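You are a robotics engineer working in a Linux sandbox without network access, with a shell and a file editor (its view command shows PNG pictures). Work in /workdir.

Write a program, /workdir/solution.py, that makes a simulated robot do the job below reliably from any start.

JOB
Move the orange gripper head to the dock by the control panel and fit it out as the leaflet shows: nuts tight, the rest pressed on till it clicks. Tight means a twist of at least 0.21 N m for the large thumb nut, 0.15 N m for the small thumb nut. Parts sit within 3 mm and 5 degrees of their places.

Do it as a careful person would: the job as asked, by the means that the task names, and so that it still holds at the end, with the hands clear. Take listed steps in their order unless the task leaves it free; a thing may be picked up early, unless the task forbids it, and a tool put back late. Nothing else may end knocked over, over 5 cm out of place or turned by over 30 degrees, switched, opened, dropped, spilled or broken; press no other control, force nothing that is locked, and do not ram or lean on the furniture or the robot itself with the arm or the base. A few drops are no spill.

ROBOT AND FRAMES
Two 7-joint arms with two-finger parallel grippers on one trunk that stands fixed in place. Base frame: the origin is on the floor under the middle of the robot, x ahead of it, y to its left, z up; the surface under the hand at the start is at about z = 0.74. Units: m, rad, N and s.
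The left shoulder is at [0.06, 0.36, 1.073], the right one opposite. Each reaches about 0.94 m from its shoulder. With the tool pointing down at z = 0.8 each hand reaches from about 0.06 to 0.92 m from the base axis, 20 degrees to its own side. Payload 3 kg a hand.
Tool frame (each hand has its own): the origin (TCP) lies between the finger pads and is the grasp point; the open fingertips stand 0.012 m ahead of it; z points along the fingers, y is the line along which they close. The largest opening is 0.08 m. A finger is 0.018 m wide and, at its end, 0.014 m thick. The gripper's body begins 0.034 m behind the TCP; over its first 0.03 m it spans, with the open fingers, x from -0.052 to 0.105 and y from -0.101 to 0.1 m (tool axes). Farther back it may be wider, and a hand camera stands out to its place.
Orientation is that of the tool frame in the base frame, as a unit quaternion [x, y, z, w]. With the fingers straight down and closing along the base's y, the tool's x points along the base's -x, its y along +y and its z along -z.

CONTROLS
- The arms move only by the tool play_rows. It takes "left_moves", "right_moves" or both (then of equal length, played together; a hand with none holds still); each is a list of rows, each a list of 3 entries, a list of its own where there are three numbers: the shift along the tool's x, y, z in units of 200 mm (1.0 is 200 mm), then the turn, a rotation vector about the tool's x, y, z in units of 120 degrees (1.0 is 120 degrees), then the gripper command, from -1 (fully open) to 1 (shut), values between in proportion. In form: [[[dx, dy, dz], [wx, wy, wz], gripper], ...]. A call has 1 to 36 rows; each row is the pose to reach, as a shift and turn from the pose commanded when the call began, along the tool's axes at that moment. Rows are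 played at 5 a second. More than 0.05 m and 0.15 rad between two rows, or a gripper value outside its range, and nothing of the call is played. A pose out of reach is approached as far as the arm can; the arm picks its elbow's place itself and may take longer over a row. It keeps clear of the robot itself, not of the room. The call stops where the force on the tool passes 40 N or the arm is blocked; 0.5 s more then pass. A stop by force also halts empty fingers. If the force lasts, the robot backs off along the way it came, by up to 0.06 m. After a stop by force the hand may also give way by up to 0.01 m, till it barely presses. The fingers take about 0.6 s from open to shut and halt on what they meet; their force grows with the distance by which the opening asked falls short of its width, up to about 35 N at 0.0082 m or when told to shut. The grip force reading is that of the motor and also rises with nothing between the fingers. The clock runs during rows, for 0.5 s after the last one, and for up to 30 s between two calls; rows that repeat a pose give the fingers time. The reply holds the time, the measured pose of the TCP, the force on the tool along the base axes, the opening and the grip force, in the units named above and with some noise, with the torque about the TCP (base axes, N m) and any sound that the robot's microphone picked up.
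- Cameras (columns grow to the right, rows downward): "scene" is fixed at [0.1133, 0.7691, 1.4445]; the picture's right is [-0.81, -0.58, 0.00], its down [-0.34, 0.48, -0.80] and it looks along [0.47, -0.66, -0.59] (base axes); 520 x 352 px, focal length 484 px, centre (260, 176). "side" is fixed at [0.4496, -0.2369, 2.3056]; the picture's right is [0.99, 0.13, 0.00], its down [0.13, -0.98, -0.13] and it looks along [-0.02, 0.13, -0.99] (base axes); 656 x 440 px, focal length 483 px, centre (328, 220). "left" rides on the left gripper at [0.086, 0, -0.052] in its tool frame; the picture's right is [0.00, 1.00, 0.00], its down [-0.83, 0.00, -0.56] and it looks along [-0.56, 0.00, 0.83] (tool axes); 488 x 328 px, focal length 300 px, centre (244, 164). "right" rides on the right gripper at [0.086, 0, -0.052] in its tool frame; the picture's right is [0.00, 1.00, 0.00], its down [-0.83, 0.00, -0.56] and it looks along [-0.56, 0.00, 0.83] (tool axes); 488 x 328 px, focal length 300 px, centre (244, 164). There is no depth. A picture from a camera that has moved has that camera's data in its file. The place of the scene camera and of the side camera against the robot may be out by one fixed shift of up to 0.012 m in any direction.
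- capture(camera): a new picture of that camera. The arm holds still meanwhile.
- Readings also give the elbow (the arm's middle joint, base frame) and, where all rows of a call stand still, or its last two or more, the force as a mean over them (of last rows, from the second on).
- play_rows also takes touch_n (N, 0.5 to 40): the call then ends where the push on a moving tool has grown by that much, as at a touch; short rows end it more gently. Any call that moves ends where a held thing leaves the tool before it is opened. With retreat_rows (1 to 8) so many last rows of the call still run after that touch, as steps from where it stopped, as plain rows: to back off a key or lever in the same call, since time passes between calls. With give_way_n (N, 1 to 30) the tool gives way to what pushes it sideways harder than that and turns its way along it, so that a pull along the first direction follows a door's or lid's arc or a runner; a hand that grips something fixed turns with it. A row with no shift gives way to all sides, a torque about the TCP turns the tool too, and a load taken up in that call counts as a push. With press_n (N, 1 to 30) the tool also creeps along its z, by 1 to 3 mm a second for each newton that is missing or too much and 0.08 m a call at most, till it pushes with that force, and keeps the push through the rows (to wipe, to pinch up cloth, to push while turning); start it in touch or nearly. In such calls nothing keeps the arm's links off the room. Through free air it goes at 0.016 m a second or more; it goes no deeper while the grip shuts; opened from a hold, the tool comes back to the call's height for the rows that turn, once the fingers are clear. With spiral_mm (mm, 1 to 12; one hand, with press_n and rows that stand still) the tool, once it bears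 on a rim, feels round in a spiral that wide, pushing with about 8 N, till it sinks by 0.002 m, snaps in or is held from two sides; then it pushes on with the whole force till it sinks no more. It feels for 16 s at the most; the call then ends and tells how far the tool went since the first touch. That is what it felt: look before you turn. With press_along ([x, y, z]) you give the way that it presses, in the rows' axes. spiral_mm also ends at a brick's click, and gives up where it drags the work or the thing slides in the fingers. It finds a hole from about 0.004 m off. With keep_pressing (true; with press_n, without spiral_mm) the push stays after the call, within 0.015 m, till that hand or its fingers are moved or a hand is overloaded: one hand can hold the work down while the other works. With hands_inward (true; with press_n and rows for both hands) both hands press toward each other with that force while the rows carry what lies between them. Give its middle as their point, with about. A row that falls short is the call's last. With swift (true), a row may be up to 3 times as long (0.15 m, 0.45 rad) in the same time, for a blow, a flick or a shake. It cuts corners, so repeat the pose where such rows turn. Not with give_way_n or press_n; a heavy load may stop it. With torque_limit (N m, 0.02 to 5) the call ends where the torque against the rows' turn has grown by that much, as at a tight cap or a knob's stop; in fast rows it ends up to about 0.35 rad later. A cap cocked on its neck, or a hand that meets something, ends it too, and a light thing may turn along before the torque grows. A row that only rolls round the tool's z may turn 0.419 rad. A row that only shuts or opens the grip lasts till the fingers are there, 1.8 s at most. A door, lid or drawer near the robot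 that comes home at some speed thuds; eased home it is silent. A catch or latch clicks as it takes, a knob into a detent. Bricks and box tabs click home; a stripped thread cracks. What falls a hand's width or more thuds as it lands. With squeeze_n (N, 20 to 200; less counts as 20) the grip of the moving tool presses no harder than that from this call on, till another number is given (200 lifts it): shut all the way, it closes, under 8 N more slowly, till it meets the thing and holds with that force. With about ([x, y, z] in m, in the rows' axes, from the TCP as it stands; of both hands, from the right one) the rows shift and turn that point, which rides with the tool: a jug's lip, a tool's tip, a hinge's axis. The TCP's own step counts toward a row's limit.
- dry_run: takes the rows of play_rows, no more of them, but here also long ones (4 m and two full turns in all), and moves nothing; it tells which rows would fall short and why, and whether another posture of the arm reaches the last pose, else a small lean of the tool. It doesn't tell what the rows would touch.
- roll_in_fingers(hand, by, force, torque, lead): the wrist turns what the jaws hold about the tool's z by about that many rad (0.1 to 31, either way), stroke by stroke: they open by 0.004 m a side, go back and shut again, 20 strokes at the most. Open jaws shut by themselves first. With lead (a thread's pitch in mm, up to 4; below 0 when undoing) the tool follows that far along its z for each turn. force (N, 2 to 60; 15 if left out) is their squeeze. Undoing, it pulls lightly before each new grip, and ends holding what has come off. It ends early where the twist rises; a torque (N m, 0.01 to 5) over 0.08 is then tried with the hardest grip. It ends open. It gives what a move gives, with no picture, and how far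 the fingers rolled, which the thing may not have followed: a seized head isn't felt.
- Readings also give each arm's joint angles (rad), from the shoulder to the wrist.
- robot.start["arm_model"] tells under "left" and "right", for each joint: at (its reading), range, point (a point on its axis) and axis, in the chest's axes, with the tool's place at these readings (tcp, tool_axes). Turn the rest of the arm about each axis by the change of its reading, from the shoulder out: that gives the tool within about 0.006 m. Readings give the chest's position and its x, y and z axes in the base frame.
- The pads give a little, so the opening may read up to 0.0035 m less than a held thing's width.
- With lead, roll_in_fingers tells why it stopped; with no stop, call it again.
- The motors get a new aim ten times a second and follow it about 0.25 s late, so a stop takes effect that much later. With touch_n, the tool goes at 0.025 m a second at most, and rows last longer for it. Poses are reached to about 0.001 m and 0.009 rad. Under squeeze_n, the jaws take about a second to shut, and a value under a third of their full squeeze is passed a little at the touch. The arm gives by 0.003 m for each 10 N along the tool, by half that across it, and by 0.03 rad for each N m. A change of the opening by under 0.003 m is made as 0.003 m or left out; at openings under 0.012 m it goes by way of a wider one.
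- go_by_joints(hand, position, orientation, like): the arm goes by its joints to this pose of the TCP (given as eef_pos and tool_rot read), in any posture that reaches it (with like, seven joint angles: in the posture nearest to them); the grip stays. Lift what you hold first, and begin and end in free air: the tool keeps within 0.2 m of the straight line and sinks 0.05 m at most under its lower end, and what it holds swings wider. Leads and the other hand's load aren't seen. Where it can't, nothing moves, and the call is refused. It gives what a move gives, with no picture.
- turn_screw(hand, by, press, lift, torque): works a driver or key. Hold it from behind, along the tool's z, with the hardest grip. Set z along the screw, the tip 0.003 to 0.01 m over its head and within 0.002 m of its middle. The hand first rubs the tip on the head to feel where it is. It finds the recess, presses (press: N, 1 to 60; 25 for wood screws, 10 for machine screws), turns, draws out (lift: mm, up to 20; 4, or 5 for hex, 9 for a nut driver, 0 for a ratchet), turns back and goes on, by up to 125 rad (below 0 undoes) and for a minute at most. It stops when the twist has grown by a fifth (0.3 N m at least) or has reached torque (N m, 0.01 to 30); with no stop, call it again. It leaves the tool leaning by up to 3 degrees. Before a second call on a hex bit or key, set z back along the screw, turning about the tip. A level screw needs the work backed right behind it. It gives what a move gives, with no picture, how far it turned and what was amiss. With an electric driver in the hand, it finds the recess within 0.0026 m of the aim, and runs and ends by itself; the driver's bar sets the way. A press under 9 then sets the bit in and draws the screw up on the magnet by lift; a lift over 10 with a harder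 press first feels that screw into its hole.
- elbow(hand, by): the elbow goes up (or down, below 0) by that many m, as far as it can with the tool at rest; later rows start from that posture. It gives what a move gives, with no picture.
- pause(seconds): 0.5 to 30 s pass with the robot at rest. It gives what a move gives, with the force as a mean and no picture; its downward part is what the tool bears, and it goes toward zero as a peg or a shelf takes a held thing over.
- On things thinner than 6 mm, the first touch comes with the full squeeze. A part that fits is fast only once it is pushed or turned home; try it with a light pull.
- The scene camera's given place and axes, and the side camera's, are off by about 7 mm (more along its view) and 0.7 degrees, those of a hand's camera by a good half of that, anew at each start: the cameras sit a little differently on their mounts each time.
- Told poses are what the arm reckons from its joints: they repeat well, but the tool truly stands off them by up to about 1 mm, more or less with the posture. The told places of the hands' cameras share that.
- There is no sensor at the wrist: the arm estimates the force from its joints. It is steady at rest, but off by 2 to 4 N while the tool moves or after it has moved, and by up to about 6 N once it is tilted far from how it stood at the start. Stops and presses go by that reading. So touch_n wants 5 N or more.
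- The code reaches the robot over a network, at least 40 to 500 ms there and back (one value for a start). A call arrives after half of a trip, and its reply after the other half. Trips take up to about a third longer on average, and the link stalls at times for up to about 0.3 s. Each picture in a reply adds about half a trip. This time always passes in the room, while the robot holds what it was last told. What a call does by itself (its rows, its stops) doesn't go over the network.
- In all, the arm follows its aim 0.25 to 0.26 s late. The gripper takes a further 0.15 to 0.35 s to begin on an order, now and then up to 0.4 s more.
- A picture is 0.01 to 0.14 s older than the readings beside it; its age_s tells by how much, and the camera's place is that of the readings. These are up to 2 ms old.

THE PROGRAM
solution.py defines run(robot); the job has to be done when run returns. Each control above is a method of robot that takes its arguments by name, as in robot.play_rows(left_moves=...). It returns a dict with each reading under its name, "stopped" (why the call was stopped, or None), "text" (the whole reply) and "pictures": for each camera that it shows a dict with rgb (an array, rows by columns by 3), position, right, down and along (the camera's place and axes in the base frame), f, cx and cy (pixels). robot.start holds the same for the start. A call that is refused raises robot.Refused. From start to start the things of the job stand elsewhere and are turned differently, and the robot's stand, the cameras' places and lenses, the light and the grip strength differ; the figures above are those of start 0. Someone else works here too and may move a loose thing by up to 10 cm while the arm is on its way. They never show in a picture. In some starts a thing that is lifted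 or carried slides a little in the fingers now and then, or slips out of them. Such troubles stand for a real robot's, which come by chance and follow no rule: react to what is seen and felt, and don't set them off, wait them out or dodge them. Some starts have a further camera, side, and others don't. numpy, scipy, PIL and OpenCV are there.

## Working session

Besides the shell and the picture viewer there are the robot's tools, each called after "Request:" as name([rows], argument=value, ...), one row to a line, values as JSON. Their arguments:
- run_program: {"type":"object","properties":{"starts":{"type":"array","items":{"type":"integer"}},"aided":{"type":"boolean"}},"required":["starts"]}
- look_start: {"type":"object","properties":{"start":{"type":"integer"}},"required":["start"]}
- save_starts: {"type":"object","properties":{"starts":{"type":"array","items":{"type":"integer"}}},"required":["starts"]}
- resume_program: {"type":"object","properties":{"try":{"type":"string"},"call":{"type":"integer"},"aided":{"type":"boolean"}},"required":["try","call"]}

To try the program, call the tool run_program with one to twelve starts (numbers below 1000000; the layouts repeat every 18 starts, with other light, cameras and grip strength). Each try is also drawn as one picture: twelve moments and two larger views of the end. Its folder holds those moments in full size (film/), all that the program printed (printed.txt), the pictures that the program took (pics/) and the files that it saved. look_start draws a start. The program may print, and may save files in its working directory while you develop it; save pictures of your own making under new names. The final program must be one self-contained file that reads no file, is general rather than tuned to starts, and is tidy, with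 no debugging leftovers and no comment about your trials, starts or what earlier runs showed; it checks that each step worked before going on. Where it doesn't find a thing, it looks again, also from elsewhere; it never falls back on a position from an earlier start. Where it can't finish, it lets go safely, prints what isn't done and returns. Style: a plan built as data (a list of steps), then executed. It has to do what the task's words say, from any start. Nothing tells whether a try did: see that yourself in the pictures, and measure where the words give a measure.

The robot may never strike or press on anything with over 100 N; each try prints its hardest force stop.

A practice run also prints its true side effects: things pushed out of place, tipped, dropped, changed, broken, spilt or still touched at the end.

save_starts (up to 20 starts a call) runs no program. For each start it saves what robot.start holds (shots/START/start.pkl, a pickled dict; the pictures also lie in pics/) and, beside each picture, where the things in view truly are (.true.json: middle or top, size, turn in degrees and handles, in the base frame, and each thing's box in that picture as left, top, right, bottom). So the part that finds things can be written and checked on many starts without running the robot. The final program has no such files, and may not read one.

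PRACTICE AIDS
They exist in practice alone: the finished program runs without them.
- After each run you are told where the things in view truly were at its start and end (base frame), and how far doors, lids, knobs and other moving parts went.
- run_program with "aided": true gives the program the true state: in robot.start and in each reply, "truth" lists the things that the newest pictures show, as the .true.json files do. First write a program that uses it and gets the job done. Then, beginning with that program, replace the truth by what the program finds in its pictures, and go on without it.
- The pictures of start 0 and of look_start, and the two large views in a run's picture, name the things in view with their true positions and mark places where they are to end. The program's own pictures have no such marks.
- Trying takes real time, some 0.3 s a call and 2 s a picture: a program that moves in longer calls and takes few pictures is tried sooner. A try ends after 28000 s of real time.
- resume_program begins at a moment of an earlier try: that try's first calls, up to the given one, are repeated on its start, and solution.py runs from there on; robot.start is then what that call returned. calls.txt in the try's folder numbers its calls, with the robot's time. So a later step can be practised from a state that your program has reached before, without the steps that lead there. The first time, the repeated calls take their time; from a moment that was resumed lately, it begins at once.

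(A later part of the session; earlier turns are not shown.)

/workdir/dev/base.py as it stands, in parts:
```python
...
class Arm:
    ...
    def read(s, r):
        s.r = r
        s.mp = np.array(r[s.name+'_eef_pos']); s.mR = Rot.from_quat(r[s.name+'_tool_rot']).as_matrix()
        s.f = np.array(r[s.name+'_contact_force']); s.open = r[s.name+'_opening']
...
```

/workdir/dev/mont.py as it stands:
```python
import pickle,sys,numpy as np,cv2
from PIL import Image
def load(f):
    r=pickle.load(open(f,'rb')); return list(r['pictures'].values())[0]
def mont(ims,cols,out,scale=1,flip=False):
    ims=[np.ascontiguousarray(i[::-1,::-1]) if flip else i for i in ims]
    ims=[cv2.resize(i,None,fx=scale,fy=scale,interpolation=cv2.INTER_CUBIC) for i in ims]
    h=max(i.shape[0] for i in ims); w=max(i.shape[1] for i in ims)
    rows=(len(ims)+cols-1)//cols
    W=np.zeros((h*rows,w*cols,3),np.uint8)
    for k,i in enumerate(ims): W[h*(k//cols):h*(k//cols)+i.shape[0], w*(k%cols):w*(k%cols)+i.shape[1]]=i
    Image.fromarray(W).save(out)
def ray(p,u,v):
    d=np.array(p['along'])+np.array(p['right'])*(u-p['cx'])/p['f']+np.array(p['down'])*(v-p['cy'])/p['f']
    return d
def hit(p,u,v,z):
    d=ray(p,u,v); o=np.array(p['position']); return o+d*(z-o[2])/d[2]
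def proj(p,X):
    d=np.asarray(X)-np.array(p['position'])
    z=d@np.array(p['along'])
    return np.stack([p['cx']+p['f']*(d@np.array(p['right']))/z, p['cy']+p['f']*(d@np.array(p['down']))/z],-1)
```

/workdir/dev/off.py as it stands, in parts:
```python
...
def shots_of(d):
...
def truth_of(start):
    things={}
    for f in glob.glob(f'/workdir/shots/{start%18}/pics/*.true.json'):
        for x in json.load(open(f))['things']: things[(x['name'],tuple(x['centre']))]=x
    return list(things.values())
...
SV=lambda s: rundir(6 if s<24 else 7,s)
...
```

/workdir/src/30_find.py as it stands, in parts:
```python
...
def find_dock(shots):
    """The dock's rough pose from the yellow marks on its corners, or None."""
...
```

```bash
cd /workdir; cat dev/b.sh dev/rec.py dev/off.py dev/x.py; echo ------; cat dev/e5.py; echo -----; cat dev/e6.py; cat tmp/t12.py
```

```text
#!/bin/bash
cd /workdir; cat src/*.py dev/rec.py "$@" > solution.py; python3 -m py_compile solution.py && echo built

import pickle as _pk, time as _time
class Recorder:
    def __init__(s, robot, verbose=False):
        s._r=robot; s.start=robot.start; s.Refused=robot.Refused; s.n=0; s.f=open('log.pkl','wb'); s.verbose=verbose
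        _pk.dump(('start',{},robot.start),s.f)
    def __getattr__(s,name):
        fn=getattr(s._r,name)
        def call(**kw):
            r=fn(**kw); s.n+=1; _pk.dump((name,kw,r),s.f); s.f.flush()
            if 't' in r: s.t=r['t']
            s.last=r
            return r
        return call
"""offline helpers: load the sources, replay logs"""
import glob,pickle,sys,os,json,time
sys.path.insert(0,'/workdir/dev')
from mont import mont
for _f in sorted(glob.glob('/workdir/src/*.py')): exec(compile(open(_f).read(),_f,'exec'))
np.set_printoptions(precision=4,suppress=True,linewidth=170)
def readlog(d):
    out=[]
    with open(d+'/log.pkl','rb') as f:
        while True:
            try: out.append(pickle.load(f))
            except (EOFError,pickle.UnpicklingError): return out
class Fake: pass
def shots_of(d):
    log=readlog(d); rb=Fake(); rb.start=log[0][2]
    arms={n:Arm(rb,n) for n in('left','right')}; shots=[]
    for i,(name,kw,r) in enumerate(log[1:],1):
        if name=='capture' and kw['camera'] in arms:
            s=Shot(r['pictures'][kw['camera']],arms[kw['camera']]); s.call=i; s.truth=r.get('truth'); shots.append(s)
        elif name=='mount': arms[kw['arm']].mount=r
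        elif isinstance(r,dict) and 'left_eef_pos' in r:
            for a in arms.values(): a.note(r)
    return arms,shots,log
def truth_of(start):
    things={}
    for f in glob.glob(f'/workdir/shots/{start%18}/pics/*.true.json'):
        for x in json.load(open(f))['things']: things[(x['name'],tuple(x['centre']))]=x
    return list(things.values())
def rundir(n,s): return glob.glob(f'/workdir/runs/{n:03d}_start{s}')[0]
SV=lambda s: rundir(6 if s<24 else 7,s)
def dots(s,pts,scale=2,crop=True,im=None,color=(0,255,0)):
    if im is None: im=cv2.resize(s.rgb.astype(np.uint8),None,fx=scale,fy=scale,interpolation=cv2.INTER_CUBIC)
    uv=(s.project(pts[:,:3])+.5)*scale-.5
    for u in uv:
        if np.abs(u).max()<1e4: cv2.circle(im,tuple((u*16).round().astype(int).tolist()),14,color,-1,cv2.LINE_AA,4)
    if crop:
        lo=np.maximum(uv.min(0)-30,0).astype(int); hi=(uv.max(0)+30).astype(int); im=im[lo[1]:hi[1],lo[0]:hi[0]]
    return im
def maskview(s):
    im=np.full(s.rgb.shape,(255,0,255),np.uint8)
    for n,c in (('bench',(150,140,120)),('any',(255,255,255)),('yellow',(255,220,0)),('orange',(255,90,0)),('blue',(0,80,255)),('black',(0,0,0))): im[s.masks[n]>0]=c
    return im
def brief(r,n):
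    keep=[l for l in r['text'].split('\n') if not l.startswith(('left_','right_','chest','t:','left joints','right joints'))]
    return f"t={r.get('t')} pos={r.get(n+'_eef_pos')} F={r.get(n+'_contact_force')} T={r.get(n+'_torque')} open={r.get(n+'_opening')} {keep}"
def say(a,tag=''): print(tag,brief(a.reply,a.name))
def setup4(robot):
    L,R=Arm(robot,'left'),Arm(robot,'right')
    R.mount=pose(millimetres([-0.4,-1.4,2.6]),millimetres([-3.7,10.8,-5.])); R.dock=level(0.5801,0.0405,0.76,0.0097)
    L.mount=pose(millimetres([-4.8,2.,-1.8]),millimetres([2.9,-4.3,5.9])); L.dock=level(0.5798,0.0408,0.7605,0)
    return L,R
def refit(s,kind,guess,shift=0.004,turn=0.001,reaches=(12,6,3,2)):
    return fit_pose([s],kind.edges,guess,shift,turn,reaches)
def fetch(a,kind,x,y,yaw=0,part_yaw=0,squeeze=200):
    part=level(x,y,TABLE,part_yaw)
    g=tool_at(*apply(part,kind.grip_point),yaw)
    a.travel(raised(g,0.07),opening=kind.width+0.025)
    s=a.look()
    part,share=refit(s,kind,part,(0.004,0.004,0.0005),(1e-4,1e-4,1e-4 if kind.round else 0.05))
    print(kind.name,'at',part[:3,3].round(4),round(share,2))
    g=tool_at(*apply(part,kind.grip_point),yaw)
    a.settle(g); a.look()
    a.grip(0,squeeze_n=squeeze); held=inverse(a.pose)@part
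    a.move(raised(a.pose,0.05)); say(a,'lifted')
    s=a.look()
    fr,share=refit(s,kind,s.tool@held,0.002,0.02,(8,4,2,2))
    held2=inverse(s.tool)@fr
    print('held',(held[:3,3]*1e3).round(1),(held2[:3,3]*1e3).round(1),round(tilt_of(held2),3),round(share,2))
    return held2
def tr(a,name,near):
    t=a.reply.get('truth',[]); t=t if isinstance(t,list) else t['things']
    return [(x['centre'],x['yaw'],x['tilt']) for x in t if x['name']==name and math.dist(x['centre'][:2],near[:2])<0.03]
def put(robot,a,kind,held,seat,top,yaw,force,spiral=3):
    if kind.round:
        g=tool_at(0,0,0,yaw); g[:3,3]=seat[:3,3]-apply(g,held[:3,3])
    else: g=seat@inverse(held)
    a.travel(raised(g,top+0.003)); a.look()
    a.settle(raised(g,top+0.003))
    dep=lambda: round(((a.pose@held)[2,3]-seat[2,3])*1000,1)
    a.move(raised(g,-0.001),stride=0.003,touch_n=6); say(a,'touch'); print(dep(),tr(a,kind.name,a.pose[:3,3]))
    if force:
        a.rows([(np.eye(4),0)]*2,press_n=force,spiral_mm=spiral); say(a,'spiral'); print(dep(),tr(a,kind.name,a.pose[:3,3]),robot.n)
    a.look()
def curve(robot,a,name,n,step):
    a.grip(0,squeeze_n=200)
    for k in range(n):
        a.rows([(level(0,0,0,step),0)]); T=[a.reply[a.name+'_torque'][2]]
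        for j in range(3): T.append(a.note(robot.pause(seconds=0.5))[a.name+'_torque'][2])
        print(round(math.degrees(yaw_of(a.pose)),1),tr(a,name,a.pose[:3,3])[0][1],round(np.mean(T),2),T,brief(a.reply,a.name).split('open=')[1])
------
DOCK_SEARCH=[("left",0.58,0.05),("left",0.70,0.15),("right",0.55,-0.05),("right",0.7,0.0)]
CALIBRATION_VIEWS=[(0,0.6,0.30,0),(0,0.6,0.30,0.11),(1.2,0.3,0.30,0),(1.2,0,0.34,0),(0,0,0.32,0),(-1.2,0,0.34,0),(-1.2,0.45,0.30,0)]
def say(r):
    print('   >>',r['text'][-700:].replace('\n',' | '))
def run(robot):
    robot=Recorder(robot)
    arms={n:Arm(robot,n) for n in('left','right')}
    L,R=arms['left'],arms['right']
    R.park(); shots=[]
    for name,x,y in DOCK_SEARCH[:2]:
        a=arms[name]
        a.travel(a.aimed_at((x,y,TABLE),0.42,0,0.3)); shots.append(a.look())
        dock=find_dock(shots)
        if dock is not None: break
    print('dock',dock[:3,3].round(4),yaw_of(dock))
    for a in (R,L):
        (L if a is R else R).park()
        shots=[]
        for yaw,lean,dist,side in CALIBRATION_VIEWS:
            yaw+=a.bearing(dock)
            g=a.aimed_at(apply(level(*dock[:3,3],yaw),(0,side,0)),dist,yaw,lean)
            a.travel(g); shots.append(a.look())
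        a.dock,share=calibrate(a,shots,dock)
        print(a.name,'dock',a.dock[:3,3].round(4),round(yaw_of(a.dock),4),'share',round(share,2),'mount',(a.mount[:3,3]*1000).round(1),(rotvec_of(a.mount)*1000).round(1),robot.t)
        _pk.dump(('mount',{'arm':a.name,'dock':a.dock},a.mount),robot.f)
    a=L; shots=[]
    for x,y in ((dock[0,3]-0.05,dock[1,3]+0.28),(dock[0,3]+0.05,dock[1,3]+0.2)):
        a.travel(a.aimed_at((x,y,TABLE),0.36,0,0.3)); shots.append(a.look())
    head=find_head(shots)
    print('head',head[:3,3].round(4),yaw_of(head),tilt_of(head))
    grasps=[head@level(0,0,0.049,y)@DOWN for y in (0,math.pi)]
    g=min(grasps,key=lambda g:abs(a.wrist(g)))
    shots=[]
    for dy in (1.0,0):
        a.travel(a.aimed_at(apply(head,(0,0,.03)),0.27,yaw_of(g)+dy*(1 if a.wrist(g)<0 else -1),0.2)); shots.append(a.look())
    head,share=fit_head(shots,head)
    print('head',head[:3,3].round(4),yaw_of(head),tilt_of(head),share)
    grasps=[head@level(0,0,0.049,y)@DOWN for y in (0,math.pi)]
    k=int(np.argmin([abs(a.wrist(g)) for g in grasps])); g=grasps[k]
    a.travel(g@level(0,0,-0.07)); a.look()
    a.settle(g); a.look()
    r=a.grip(0); say(r)
    held=inverse(a.pose)@head
    a.move(raised(a.pose,0.02),stride=0.01); a.move(raised(a.pose,0.05))
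    say(a.reply)
    s=a.look()
    fr,share=fit_pose([s],HEAD.edges,s.tool@held,0.003,0.05)
    print('held',held[:3,3].round(4),'->',(inverse(s.tool)@fr)[:3,3].round(4),rotvec_of(inverse(s.tool@held)@fr).round(4),share)
    held=inverse(s.tool)@fr
    seats=[a.dock@level(0,0,0,y) for y in (math.pi/2,-math.pi/2)]
    seat=min(seats,key=lambda f:abs(a.wrist(f@inverse(held))))
    a.travel(raised(seat,0.03)@inverse(held))
    a.settle(raised(seat,0.03)@inverse(held))
    s=a.look()
    fr,share=fit_pose([s],HEAD.edges,s.tool@held,0.002,0.03)
    print('held',held[:3,3].round(4),'->',(inverse(s.tool)@fr)[:3,3].round(4),rotvec_of(inverse(s.tool@held)@fr).round(4),share)
    held=inverse(s.tool)@fr
    a.settle(raised(seat,0.024)@inverse(held)); a.look()
    print('call',robot.n)
    ok=a.move(raised(seat,-0.002)@inverse(held),stride=0.004,touch_n=8); say(a.reply)
    print(ok,(inverse(seat)@a.pose@held)[:3,3].round(4))
    if (inverse(seat)@a.pose@held)[2,3]>0.003:
        r=a.rows([(np.eye(4),0)]*2,press_n=12,spiral_mm=4); say(r)
        print((inverse(seat)@a.pose@held)[:3,3].round(4))
    a.look()
    a.grip(0.08); a.move(raised(a.pose,0.1)); a.look()
    print(robot.t)
-----
def run(robot):
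    robot=Recorder(robot)
    L,R=setup4(robot)
    a=L
    a.grip(0.04)
    a.rows([(level(0,0,0,-t),0.04) for t in (.3,.6,.9)])
    a.grip(0); a.rows([(level(0,0,0,t),0) for t in (.3,.6,.8)]); a.grip(0.04); a.rows([(level(0,0,0,-t),0.04) for t in (.3,.6)])
    curve(robot,a,'large thumb nut',18,math.radians(2.5))
    a.grip(0.04); a.move(tool_at(*a.pose[:3,3],0))
    head=level(0.5801,0.0400,0.76,math.pi/2)
    held=fetch(a,PUSHER,0.701,0.078)
    put(robot,a,PUSHER,held,head@level(0,0,0.056),0.012,0,26)
    a.grip(0.05); a.move(raised(a.pose,0.05)); a.look()
    L.park(); a=R
    held=fetch(a,COUPLING,0.465,-0.223)
    put(robot,a,COUPLING,held,head@level(-0.093,0,0.030),0.013,1.57,26)
    a.grip(0.04); a.move(raised(a.pose,0.05)); a.look()
    held=fetch(a,FINGER,0.588,-0.271,yaw=math.radians(46),part_yaw=math.radians(46))
    put(robot,a,FINGER,held,head@level(0.044,0,0.062),0.025,0,0)
    a.grip(0.04); a.move(raised(a.pose,0.05))
    held=fetch(a,TIP,0.422,-0.362)
    put(robot,a,TIP,held,head@level(0.027,0.030,0.077),0.013,0,26)
    a.grip(0.03); a.move(raised(a.pose,0.05)); a.look()
exec(open('/workdir/dev/off.py').read())
ims=[];t0=time.time()
for st in range(18,36):
    arms,shots,log=shots_of(SV(st)); T=[x for x in truth_of(st)]
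    b=Bench(); h=find_head(shots[:2]); b.loose.append(Part(HEAD,h)); d=find_dock(shots)
    if d is not None: b.fixed.append(Part(DOCK,d))
    b.take_in(shots); got=set()
    for p in b.loose:
        d,x=min(((math.dist(x['centre'][:2],p.middle[:2]),i) for i,x in enumerate(T)))
        ok=d<0.025 and T[x]['name']==p.kind.name
        if ok: got.add(x)
        if not ok or p.score<0.6: print(st,'weak' if ok else 'FALSE',p.kind.name,round(p.score,2),p.middle[:2].round(3),T[x]['name'] if d<0.03 else None)
    for i,x in enumerate(T):
        if x['name'] not in('leaflet','notebook','two-way radio') and i not in got: print(st,'missed',x['name'],x['centre'])
    H=b.heights(); im=cv2.applyColorMap((H/0.28*255).astype(np.uint8),cv2.COLORMAP_TURBO)[...,::-1]
    im=cv2.resize(im,None,fx=2,fy=2,interpolation=cv2.INTER_NEAREST)
    for p in b.loose: cv2.circle(im,tuple(((p.middle[:2]-CORNER)/COARSE*2)[::-1].astype(int).tolist()),2,(255,255,255),-1)
    ims.append(im)
print((time.time()-t0)/18)
mont(ims[:12],4,'tmp/a.png',flip=True)
```

View /workdir/start0/pics/000_scene.png

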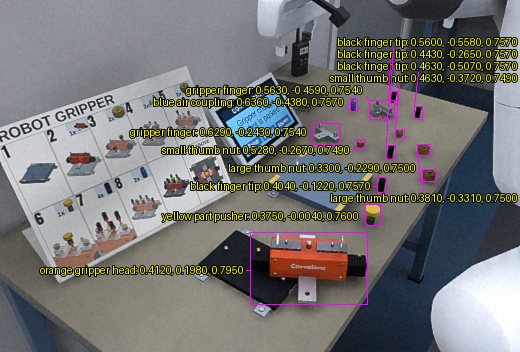

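View /workdir/start0/pics/000_side.png

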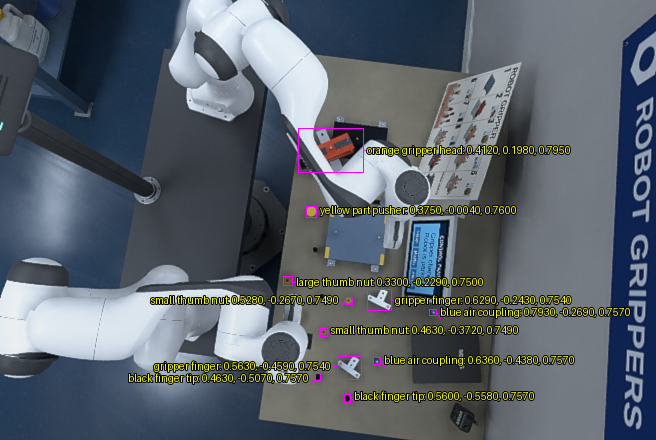

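```bash
cd /workdir; cat > tmp/t14.py <<'E'
exec(open('/workdir/dev/off.py').read())
ab={'orange gripper head':'H','large thumb nut':'L','small thumb nut':'s','gripper finger':'F','yellow part pusher':'P','black finger tip':'t','blue air coupling':'c'}
for st in range(18,36):
    arms,shots,log=shots_of(SV(st)); d=find_dock(shots)
    T=truth_of(st)
    print(st%18,'dock',None if d is None else d[:2,3].round(2),' '.join(f"{ab[x['name']]}({x['centre'][0]:.2f},{x['centre'][1]:.2f})" for x in sorted(T,key=lambda x:x['name']) if x['name'] in ab))
print({x['name'] for x in T})
print(log[0][2].keys())
print(log[0][2]['arm_model']['left'])
E
python3 tmp/t14.py; cat tmp/t13.py | head -60
```

```text
0 dock [ 0.52 -0.06] t(0.46,-0.51) t(0.44,-0.27) t(0.40,-0.12) t(0.56,-0.56) c(0.64,-0.44) c(0.79,-0.27) F(0.63,-0.24) F(0.56,-0.46) L(0.33,-0.23) L(0.38,-0.33) H(0.41,0.20) s(0.53,-0.27) s(0.46,-0.37) P(0.38,-0.00)
1 dock [0.52 0.04] t(0.42,-0.51) t(0.65,-0.19) t(0.62,-0.38) t(0.56,-0.40) c(0.49,-0.20) c(0.50,-0.33) F(0.63,-0.10) F(0.67,-0.27) L(0.44,-0.07) L(0.36,-0.05) H(0.48,0.42) s(0.46,-0.16) s(0.60,-0.22) P(0.44,0.21)
2 dock [0.63 0.14] t(0.76,-0.07) t(0.63,-0.07) t(0.81,-0.18) t(0.67,-0.08) c(0.52,-0.30) c(0.62,-0.13) F(0.76,-0.31) F(0.61,-0.34) L(0.44,-0.07) L(0.59,-0.23) H(0.52,0.37) s(0.74,0.01) s(0.58,-0.03) P(0.46,0.19)
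3 dock [0.48 0.15] t(0.38,-0.27) t(0.33,-0.24) t(0.49,-0.33) t(0.54,-0.25) c(0.62,-0.21) c(0.63,0.06) F(0.59,-0.07) F(0.42,-0.07) L(0.33,0.00) L(0.40,-0.16) H(0.47,0.52) s(0.46,-0.01) s(0.53,-0.14) P(0.41,0.26)
4 dock [0.58 0.04] t(0.42,-0.36) t(0.66,-0.28) t(0.69,-0.38) t(0.42,0.04) c(0.47,-0.22) c(0.68,-0.11) F(0.59,-0.27) F(0.60,-0.42) L(0.41,-0.16) L(0.39,-0.22) H(0.64,0.25) s(0.58,-0.08) s(0.51,-0.16) P(0.70,0.08)
5 dock [0.58 0.09] t(0.45,-0.21) t(0.54,-0.31) t(0.44,0.05) t(0.45,-0.42) c(0.65,-0.32) c(0.52,-0.24) F(0.65,-0.10) F(0.60,-0.24) L(0.55,-0.05) L(0.44,-0.14) H(0.64,0.28) s(0.44,-0.01) s(0.50,-0.10) P(0.41,0.43)
6 dock [0.53 0.09] t(0.53,-0.29) t(0.50,-0.16) t(0.39,-0.31) t(0.60,-0.18) c(0.41,-0.23) c(0.60,-0.43) F(0.54,-0.08) F(0.47,-0.39) L(0.38,0.09) L(0.38,-0.07) H(0.62,0.30) s(0.37,0.02) s(0.35,-0.12) P(0.47,0.32)
7 dock [0.68 0.14] t(0.62,-0.08) t(0.73,-0.17) t(0.54,0.08) t(0.83,0.04) c(0.86,-0.21) c(0.73,-0.12) F(0.79,-0.15) F(0.74,-0.24) L(0.57,-0.07) L(0.47,-0.11) H(0.57,0.35) s(0.78,0.01) s(0.71,-0.05) P(0.64,0.04)
8 dock [0.63 0.04] t(0.74,-0.27) t(0.57,-0.20) t(0.68,-0.09) t(0.51,-0.23) c(0.44,-0.22) c(0.64,-0.14) F(0.72,-0.35) F(0.75,-0.14) L(0.49,-0.01) L(0.49,-0.10) H(0.59,0.36) s(0.56,-0.11) s(0.48,-0.17) P(0.50,0.19)
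9 dock [ 0.48 -0.01] t(0.61,-0.49) t(0.59,-0.44) t(0.28,-0.29) t(0.43,-0.40) c(0.56,-0.30) c(0.47,-0.16) F(0.58,-0.18) F(0.43,-0.29) L(0.32,-0.04) L(0.33,-0.20) H(0.44,0.40) s(0.37,-0.10) s(0.46,-0.22) P(0.40,-0.19)
10 dock [ 0.53 -0.01] t(0.67,-0.05) t(0.65,-0.33) t(0.38,-0.33) t(0.64,-0.39) c(0.40,-0.39) c(0.59,-0.37) F(0.38,-0.19) F(0.50,-0.44) L(0.46,-0.23) L(0.36,-0.28) H(0.48,0.27) s(0.52,-0.23) s(0.51,-0.30) P(0.48,0.10)
11 dock [0.58 0.1 ] t(0.35,0.08) t(0.71,-0.24) t(0.38,-0.04) t(0.59,-0.34) c(0.60,-0.16) c(0.55,-0.26) F(0.60,-0.06) F(0.43,0.03) L(0.49,-0.03) L(0.48,-0.10) H(0.61,0.48) s(0.53,-0.08) s(0.49,-0.20) P(0.47,0.18)
12 dock [ 0.59 -0.06] t(0.66,-0.32) t(0.63,-0.42) t(0.73,-0.35) t(0.40,-0.46) c(0.76,-0.29) c(0.54,-0.44) F(0.59,-0.21) F(0.72,-0.51) L(0.41,-0.04) L(0.59,-0.29) H(0.57,0.34) s(0.47,-0.20) s(0.41,-0.21) P(0.55,0.09)
13 dock [ 0.58 -0.01] t(0.64,-0.18) t(0.54,-0.50) t(0.58,-0.25) t(0.41,-0.43) c(0.61,-0.14) c(0.52,-0.39) F(0.69,-0.48) F(0.65,-0.37) L(0.42,-0.26) L(0.45,-0.34) H(0.65,0.20) s(0.55,-0.13) s(0.46,-0.20) P(0.41,-0.03)
14 dock [0.58 0.04] t(0.71,-0.12) t(0.72,-0.18) t(0.60,-0.30) t(0.77,-0.43) c(0.47,-0.10) c(0.55,-0.20) F(0.61,-0.15) F(0.54,-0.45) L(0.40,-0.08) L(0.50,-0.27) H(0.51,0.42) s(0.58,-0.07) s(0.49,-0.22) P(0.58,0.17)
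15 dock [0.58 0.04] t(0.68,-0.33) t(0.41,-0.34) t(0.48,-0.10) t(0.68,-0.28) c(0.39,-0.25) c(0.52,-0.17) F(0.59,-0.39) F(0.71,-0.08) L(0.43,-0.03) L(0.61,-0.28) H(0.51,0.32) s(0.63,-0.14) s(0.42,-0.14) P(0.48,0.07)
16 dock [0.68 0.14] t(0.59,-0.26) t(0.53,-0.20) t(0.54,-0.29) t(0.62,-0.07) c(0.59,-0.02) c(0.52,-0.16) F(0.72,-0.01) F(0.72,-0.20) L(0.54,-0.07) L(0.61,-0.19) H(0.76,0.48) s(0.52,0.07) s(0.66,-0.12) P(0.80,0.10)
17 dock [ 0.58 -0.06] t(0.57,-0.27) t(0.54,-0.43) t(0.59,-0.52) t(0.45,-0.38) c(0.68,-0.18) c(0.63,-0.50) F(0.70,-0.46) F(0.53,-0.20) L(0.41,-0.24) L(0.40,-0.40) H(0.64,0.16) s(0.65,-0.32) s(0.58,-0.36) P(0.42,-0.14)
{'black finger tip', 'yellow part pusher', 'gripper finger', 'orange gripper head', 'small thumb nut', 'large thumb nut', 'blue air coupling'}
dict_keys(['stopped', 'text', 't', 'left_eef_pos', 'left_tool_rot', 'left_contact_force', 'left_torque', 'left_opening', 'left_grasp_force', 'left_joint angles', 'left_elbow', 'right_eef_pos', 'right_tool_rot', 'right_contact_force', 'right_torque', 'right_opening', 'right_grasp_force', 'right_joint angles', 'right_elbow', 'chest position', 'chest axes', 'truth', 'pictures', 'arm_model'])
{'at': [0.45064, -0.08395, 0.1391, 2.27277, 0.01466, 0.95016, 0.58154], 'range': [[-2.86234, 2.86234], [-1.72788, 1.72788], [-2.86234, 2.86234], [0.10472, 3.03687], [-2.86234, 2.86234], [-0.57596, 3.12414], [-3.64774, 2.07694]], 'point': [[0.06, 0.36, 0.0], [0.06, 0.36, 0.0], [0.0362, 0.3715, 0.3149], [0.1045, 0.3258, 0.3217], [0.4053, 0.1268, 0.1662], [0.4053, 0.1268, 0.1662], [0.479, 0.0784, 0.0593]], 'axis': [[0.0, 0.0, -1.0], [0.4355, 0.9002, 0.0], [0.0754, -0.0365, -0.9965], [0.5557, 0.8313, 0.0116], [-0.6809, 0.4471, 0.5801], [0.5487, 0.836, -0.0003], [-0.0014, 0.0012, 1.0]], 'slides': [False, False, False, False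, False, False, False], 'tcp': [0.4792, 0.0783, -0.0407], 'tool_axes': [[-1.0, -0.0007, -0.0014], [-0.0007, 1.0, -0.0012], [0.0014, -0.0012, -1.0]]}
exec(open('/workdir/dev/off.py').read())
for st in list(range(18,36)):
    arms,shots,log=shots_of(SV(st))
    print(st,end=' ')
    for a in arms.values():
        t=np.array([s.bench_tones for s in shots if s.arm is a]); print(np.median(t,0).round(2),np.ptp(t,axis=0).round(2),end=' | ')
    print()
for st in (4,7,0,12):
    arms,shots,log=shots_of(rundir(8,st))
    for a in arms.values():
        t=np.array([s.bench_tones for s in shots[1:15] if s.arm is a]); print(np.median(t,0).round(2),np.ptp(t,axis=0).round(2),end=' | ')
    print()
```

```bash
cd /workdir; ls runs; ls runs/012*; ls runs/013*; cat runs/013*/printed.txt | tail -40 | cut -c1-250
```

```text
002_start1
003_start3
004_start3
005_start0
006_start18
006_start19
006_start20
006_start21
006_start22
006_start23
007_start24
007_start25
007_start26
007_start27
007_start28
007_start29
007_start30
007_start31
007_start32
007_start33
007_start34
007_start35
008_start0
008_start12
008_start4
008_start7
009_start4
010_start4
011_start4
012_start4
013_start4
calls.txt
film
film.png
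log.pkl
pics
printed.txt
solution.py
calls.txt
film
film.png
log.pkl
pics
printed.txt
solution.py
1.7 -44.0 0.01 [0.04, 0.01, 0.08, -0.08] 0.0286 []
-0.6 -47.0 -0.04 [0.02, -0.06, -0.02, -0.12] 0.0286 []
-3.1 -49.0 -0.04 [0.02, -0.02, -0.09, -0.08] 0.0286 []
-5.4 -51.0 -0.02 [0.08, -0.03, -0.05, -0.1] 0.0286 []
-8.0 -53.0 -0.03 [0.03, -0.04, -0.08, -0.04] 0.0286 []
-10.6 -56.0 0.05 [0.12, 0.07, -0.07, 0.07] 0.0286 []
-13.0 -58.0 -0.03 [0.15, 0.05, -0.16, -0.16] 0.0286 []
-15.5 -60.0 0.06 [0.2, -0.09, 0.1, 0.04] 0.0286 []
-17.8 -62.0 -0.07 [0.31, -0.12, -0.24, -0.23] 0.0286 []
-20.5 -64.0 -0.03 [0.26, -0.01, -0.21, -0.16] 0.0286 []
-22.6 -66.0 0.19 [0.42, 0.34, 0.19, -0.2] 0.0288 []
-25.4 -67.0 0.23 [0.36, 0.21, 0.15, 0.21] 0.029 []
-27.9 -67.0 0.26 [0.37, 0.29, 0.2, 0.17] 0.0291 []
-30.1 -67.0 0.11 [0.32, 0.01, 0.04, 0.06] 0.0293 []
yellow part pusher at [0.7007 0.0789 0.7402] 0.99
lifted t=370.4 pos=[0.6999, 0.0792, 0.8278] F=[1.0, 1.4, -0.6] T=[0.0, 0.18, -0.16] open=0.0307 []
held [-0.  -0.2 37.6] [ 1.4 -0.2 36.4] 0.02 0.98
touch t=378.4 pos=[0.5806, 0.0401, 0.8648] F=[1.0, 1.1, -0.3] T=[-0.01, 0.16, -0.18] open=0.0307 ["stopped in row 3 (left hand): the force on the tool changed by as much as was asked; the commanded pose now lies on the row's line, as far along as the
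12.4 [([0.581, 0.039, 0.847], -121.0, 0)]
spiral t=381.3 pos=[0.5796, 0.0403, 0.8529] F=[0.1, 0.5, 0.3] T=[0.05, 0.11, -0.18] open=0.0307 ['the left tool went since the first touch: [-0.0017, 0.0002, -0.0118]', 'heard: snap', 'stopped in row 2 (left hand): it sank and bears again, or is held
0.5 [([0.58, 0.039, 0.835], -121.0, 0)] 98
blue air coupling at [ 0.4652 -0.2234  0.7402] 0.82
lifted t=402.7 pos=[0.4651, -0.2244, 0.8131] F=[-1.0, 0.7, -0.6] T=[-0.24, -0.08, -0.12] open=0.0173 []
held [ 0.   0.6 23.5] [-0.5 -0.  23.6] 0.003 1.0
touch t=415.1 pos=[0.5799, -0.0538, 0.8243] F=[-2.1, 0.6, 0.3] T=[-0.28, -0.05, 0.11] open=0.0173 ["stopped in row 4 (right hand): the force on the tool changed by as much as was asked; the commanded pose now lies on the row's line, as far along as t
10.7 [([0.58, -0.054, 0.818], -55.0, 0)]
spiral t=419.6 pos=[0.5799, -0.0538, 0.8133] F=[-1.7, -0.5, -0.3] T=[-0.23, -0.14, 0.34] open=0.0173 ['the right tool went since the first touch: [-0.0001, -0.0001, -0.01]', 'heard: snap', 'stopped in row 2 (right hand): it sank and bears again, or i
-0.3 [([0.58, -0.054, 0.807], -55.0, 0)] 126
gripper finger at [ 0.5885 -0.2714  0.7392] 0.94
lifted t=431.9 pos=[0.592, -0.2679, 0.804] F=[-0.3, 1.6, -2.3] T=[-0.31, -0.09, 0.06] open=0.0218 []
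held [ 4.6 -0.  15.2] [ 4.6 -0.1 14.9] 0.006 0.92
touch t=441.3 pos=[0.5802, 0.0885, 0.8359] F=[-1.2, -3.3, 0.5] T=[-0.17, -0.18, 0.28] open=0.0218 []
-1.0 [([0.58, 0.084, 0.835], 89.0, 0)]
black finger tip at [ 0.4218 -0.3617  0.7399] 1.0
lifted t=458.6 pos=[0.4218, -0.3619, 0.8189] F=[-0.8, -1.1, -1.8] T=[0.1, 0.02, -0.06] open=0.0144 []
held [ 0.3 -0.1 29.3] [-1.9  0.1 30.4] 0.006 1.0
touch t=470.8 pos=[0.5479, 0.0671, 0.8702] F=[-0.4, 1.9, -2.1] T=[-0.17, -0.41, 0.25] open=0.015 ["stopped in row 6 (right hand): the force on the tool changed by as much as was asked; the commanded pose now lies on the row's line, as far along as th
2.7 [([0.548, 0.067, 0.858], -106.0, 1)]
spiral t=484.5 pos=[0.545, 0.0671, 0.8614] F=[0.3, -0.8, 1.4] T=[0.06, -0.11, 0.09] open=0.015 ['the right tool went since the first touch: [-0.0021, -0.0002, -0.0071]', 'heard: snap', 'stopped in row 2 (right hand): it sank and bears again, or is he
-6.0 [([0.546, 0.067, 0.85], -103.0, 7)] 171
```

```bash
cd /workdir; for r in 010 011 012; do echo "== $r"; sed -n '/^def run(robot)/,$p' runs/${r}_start4/solution.py; sed -n '/^def stroke/,/^def /p' runs/${r}_start4/solution.py | head -30; done | cut -c1-220; echo; tail -22 runs/011_start4/printed.txt | cut -c1-330
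```

```text
== 010
def run(robot):
    robot=Recorder(robot)
    L,R=setup4(robot)
    a=L; a.asked_opening=0
    N=lambda: tr(a,'large thumb nut',a.pose[:3,3])
    a.rows([(np.eye(4),0)]*2,press_n=8,spiral_mm=3); say(a,'spiral'); print(N())
    print('call',robot.n)
    top=a.pose.copy()
    for k in range(30):
        steps=[]
        for j in range(2):
            z=(j*0.9)/6.283*0.00125
            steps+=[(level(0,0,z),0.026)]+[(level(0,0,z+t/6.283*.00125,t),0.026) for t in (.3,.6,.9,.9)]
            z+=0.9/6.283*.00125
            steps+=[(level(0,0,z,.9),0.038)]+[(level(0,0,z,t),0.038) for t in (.6,.3,0,0)]
        r=a.rows(steps,torque_limit=0.15)
        print(k,r['t'],r['left_eef_pos'],r['left_contact_force'],r['left_torque'][2],round(yaw_of(a.pose),2),N(),(r['stopped'] or '')[:90])
        if r['stopped']: say(a); break
== 011
def run(robot):
    robot=Recorder(robot)
    L,R=setup4(robot)
    a=L; a.asked_opening=0
    N=lambda: tr(a,'large thumb nut',a.pose[:3,3])
    a.rows([(np.eye(4),0)]*2,press_n=8,spiral_mm=3); say(a,'spiral'); print(N())
    a.move(tool_at(*a.pose[:3,3],-0.45))
    f=open('notes.txt','w')
    for k in range(48):
        z=0.9/6.283*.00125
        steps=[(level(0,0,0),0.038)]+[(level(0,0,0,-t),0.038) for t in (.3,.6,.9,.9)]
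        steps+=[(level(0,0,0,-.9),0.0255)]+[(level(0,0,z*(1-t/.9),-t),0.0255) for t in (.6,.3,0)]
        r=a.rows(steps)
        print(k,robot.n,r['t'],r['left_eef_pos'],r['left_contact_force'],r['left_torque'][2],r['left_grasp_force'],round(yaw_of(a.pose),3),N(),(r['stopped'] or '')[:90],r['text'][r['text'].find('chest axes'):].split('\n'
        if r['stopped']: say(a); break
== 012
def run(robot):
    global robot_
    robot=robot_=Recorder(robot)
    L,R=setup4(robot)
    a=L
    N=lambda: tr(a,'large thumb nut',a.pose[:3,3])
    a.grip(0.04)
    for k in range(4):
        a.rows([(level(0,0,0,-t),0.04) for t in np.linspace(0,0.45-yaw_of(a.pose),4)[1:]])
        a.note(robot.roll_in_fingers(hand=a.name,by=0.9,force=15,torque=0.3,lead=1.25)); say(a,'roll'); print(N(),round(yaw_of(a.pose),2))
        a.asked_opening=0.04
    a.move(tool_at(*a.pose[:3,3],0)); a.look()
    L.park(); a=R
    head=level(0.5801,0.0400,0.76,math.pi/2)
    held=fetch(a,FINGER,0.588,-0.271,yaw=math.radians(46),part_yaw=math.radians(46))
    seat=head@level(0.044,0,0.062)
    put(a,FINGER,held,seat,0.025,0,10)
    a.grip(0.04); a.move(raised(a.pose,0.05)); a.look()
    held=fetch(a,SMALL_NUT,0.505,-0.159)
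    seat=head@level(0.058,0,0.077)
    put(a,SMALL_NUT,held,seat,0.010,0.5,8)
    for k in range(4):
        a.note(robot.roll_in_fingers(hand=a.name,by=20,force=15,torque=0.22,lead=1.0)); say(a,'roll'); print(tr(a,SMALL_NUT.name,a.pose[:3,3]),round(yaw_of(a.pose),2))
        a.asked_opening=0.04
        if 'twist' in a.reply['text'] or 'torque ' in a.reply['text']: break
    a.move(raised(a.pose,0.05)); a.look()

spiral t=123.7 pos=[0.512, 0.0408, 0.7948] F=[-1.3, 0.4, 1.1] T=[0.12, -0.07, -0.11] open=0.0294 ['the left tool went since the first touch: [0.0009, 0.0003, -0.0048]', 'stopped in row 2 (left hand): it sank and bears again, or is held from two sides; the commanded pose is now the measured one']
[([0.512, 0.04, 0.785], -38.0, 0)]
 t=285.3 pos=[0.5128, 0.0409, 0.786] F=[0.0, 2.1, 0.5] T=[0.01, 0.14, 0.18] open=0.0294 ['stops so far: 1, the hardest at 40 N', 'stopped in row 9 (left hand): the force on the tool passed its limit at 40 N (the readings are from after the stop); the commanded pose is now the measured one']
```

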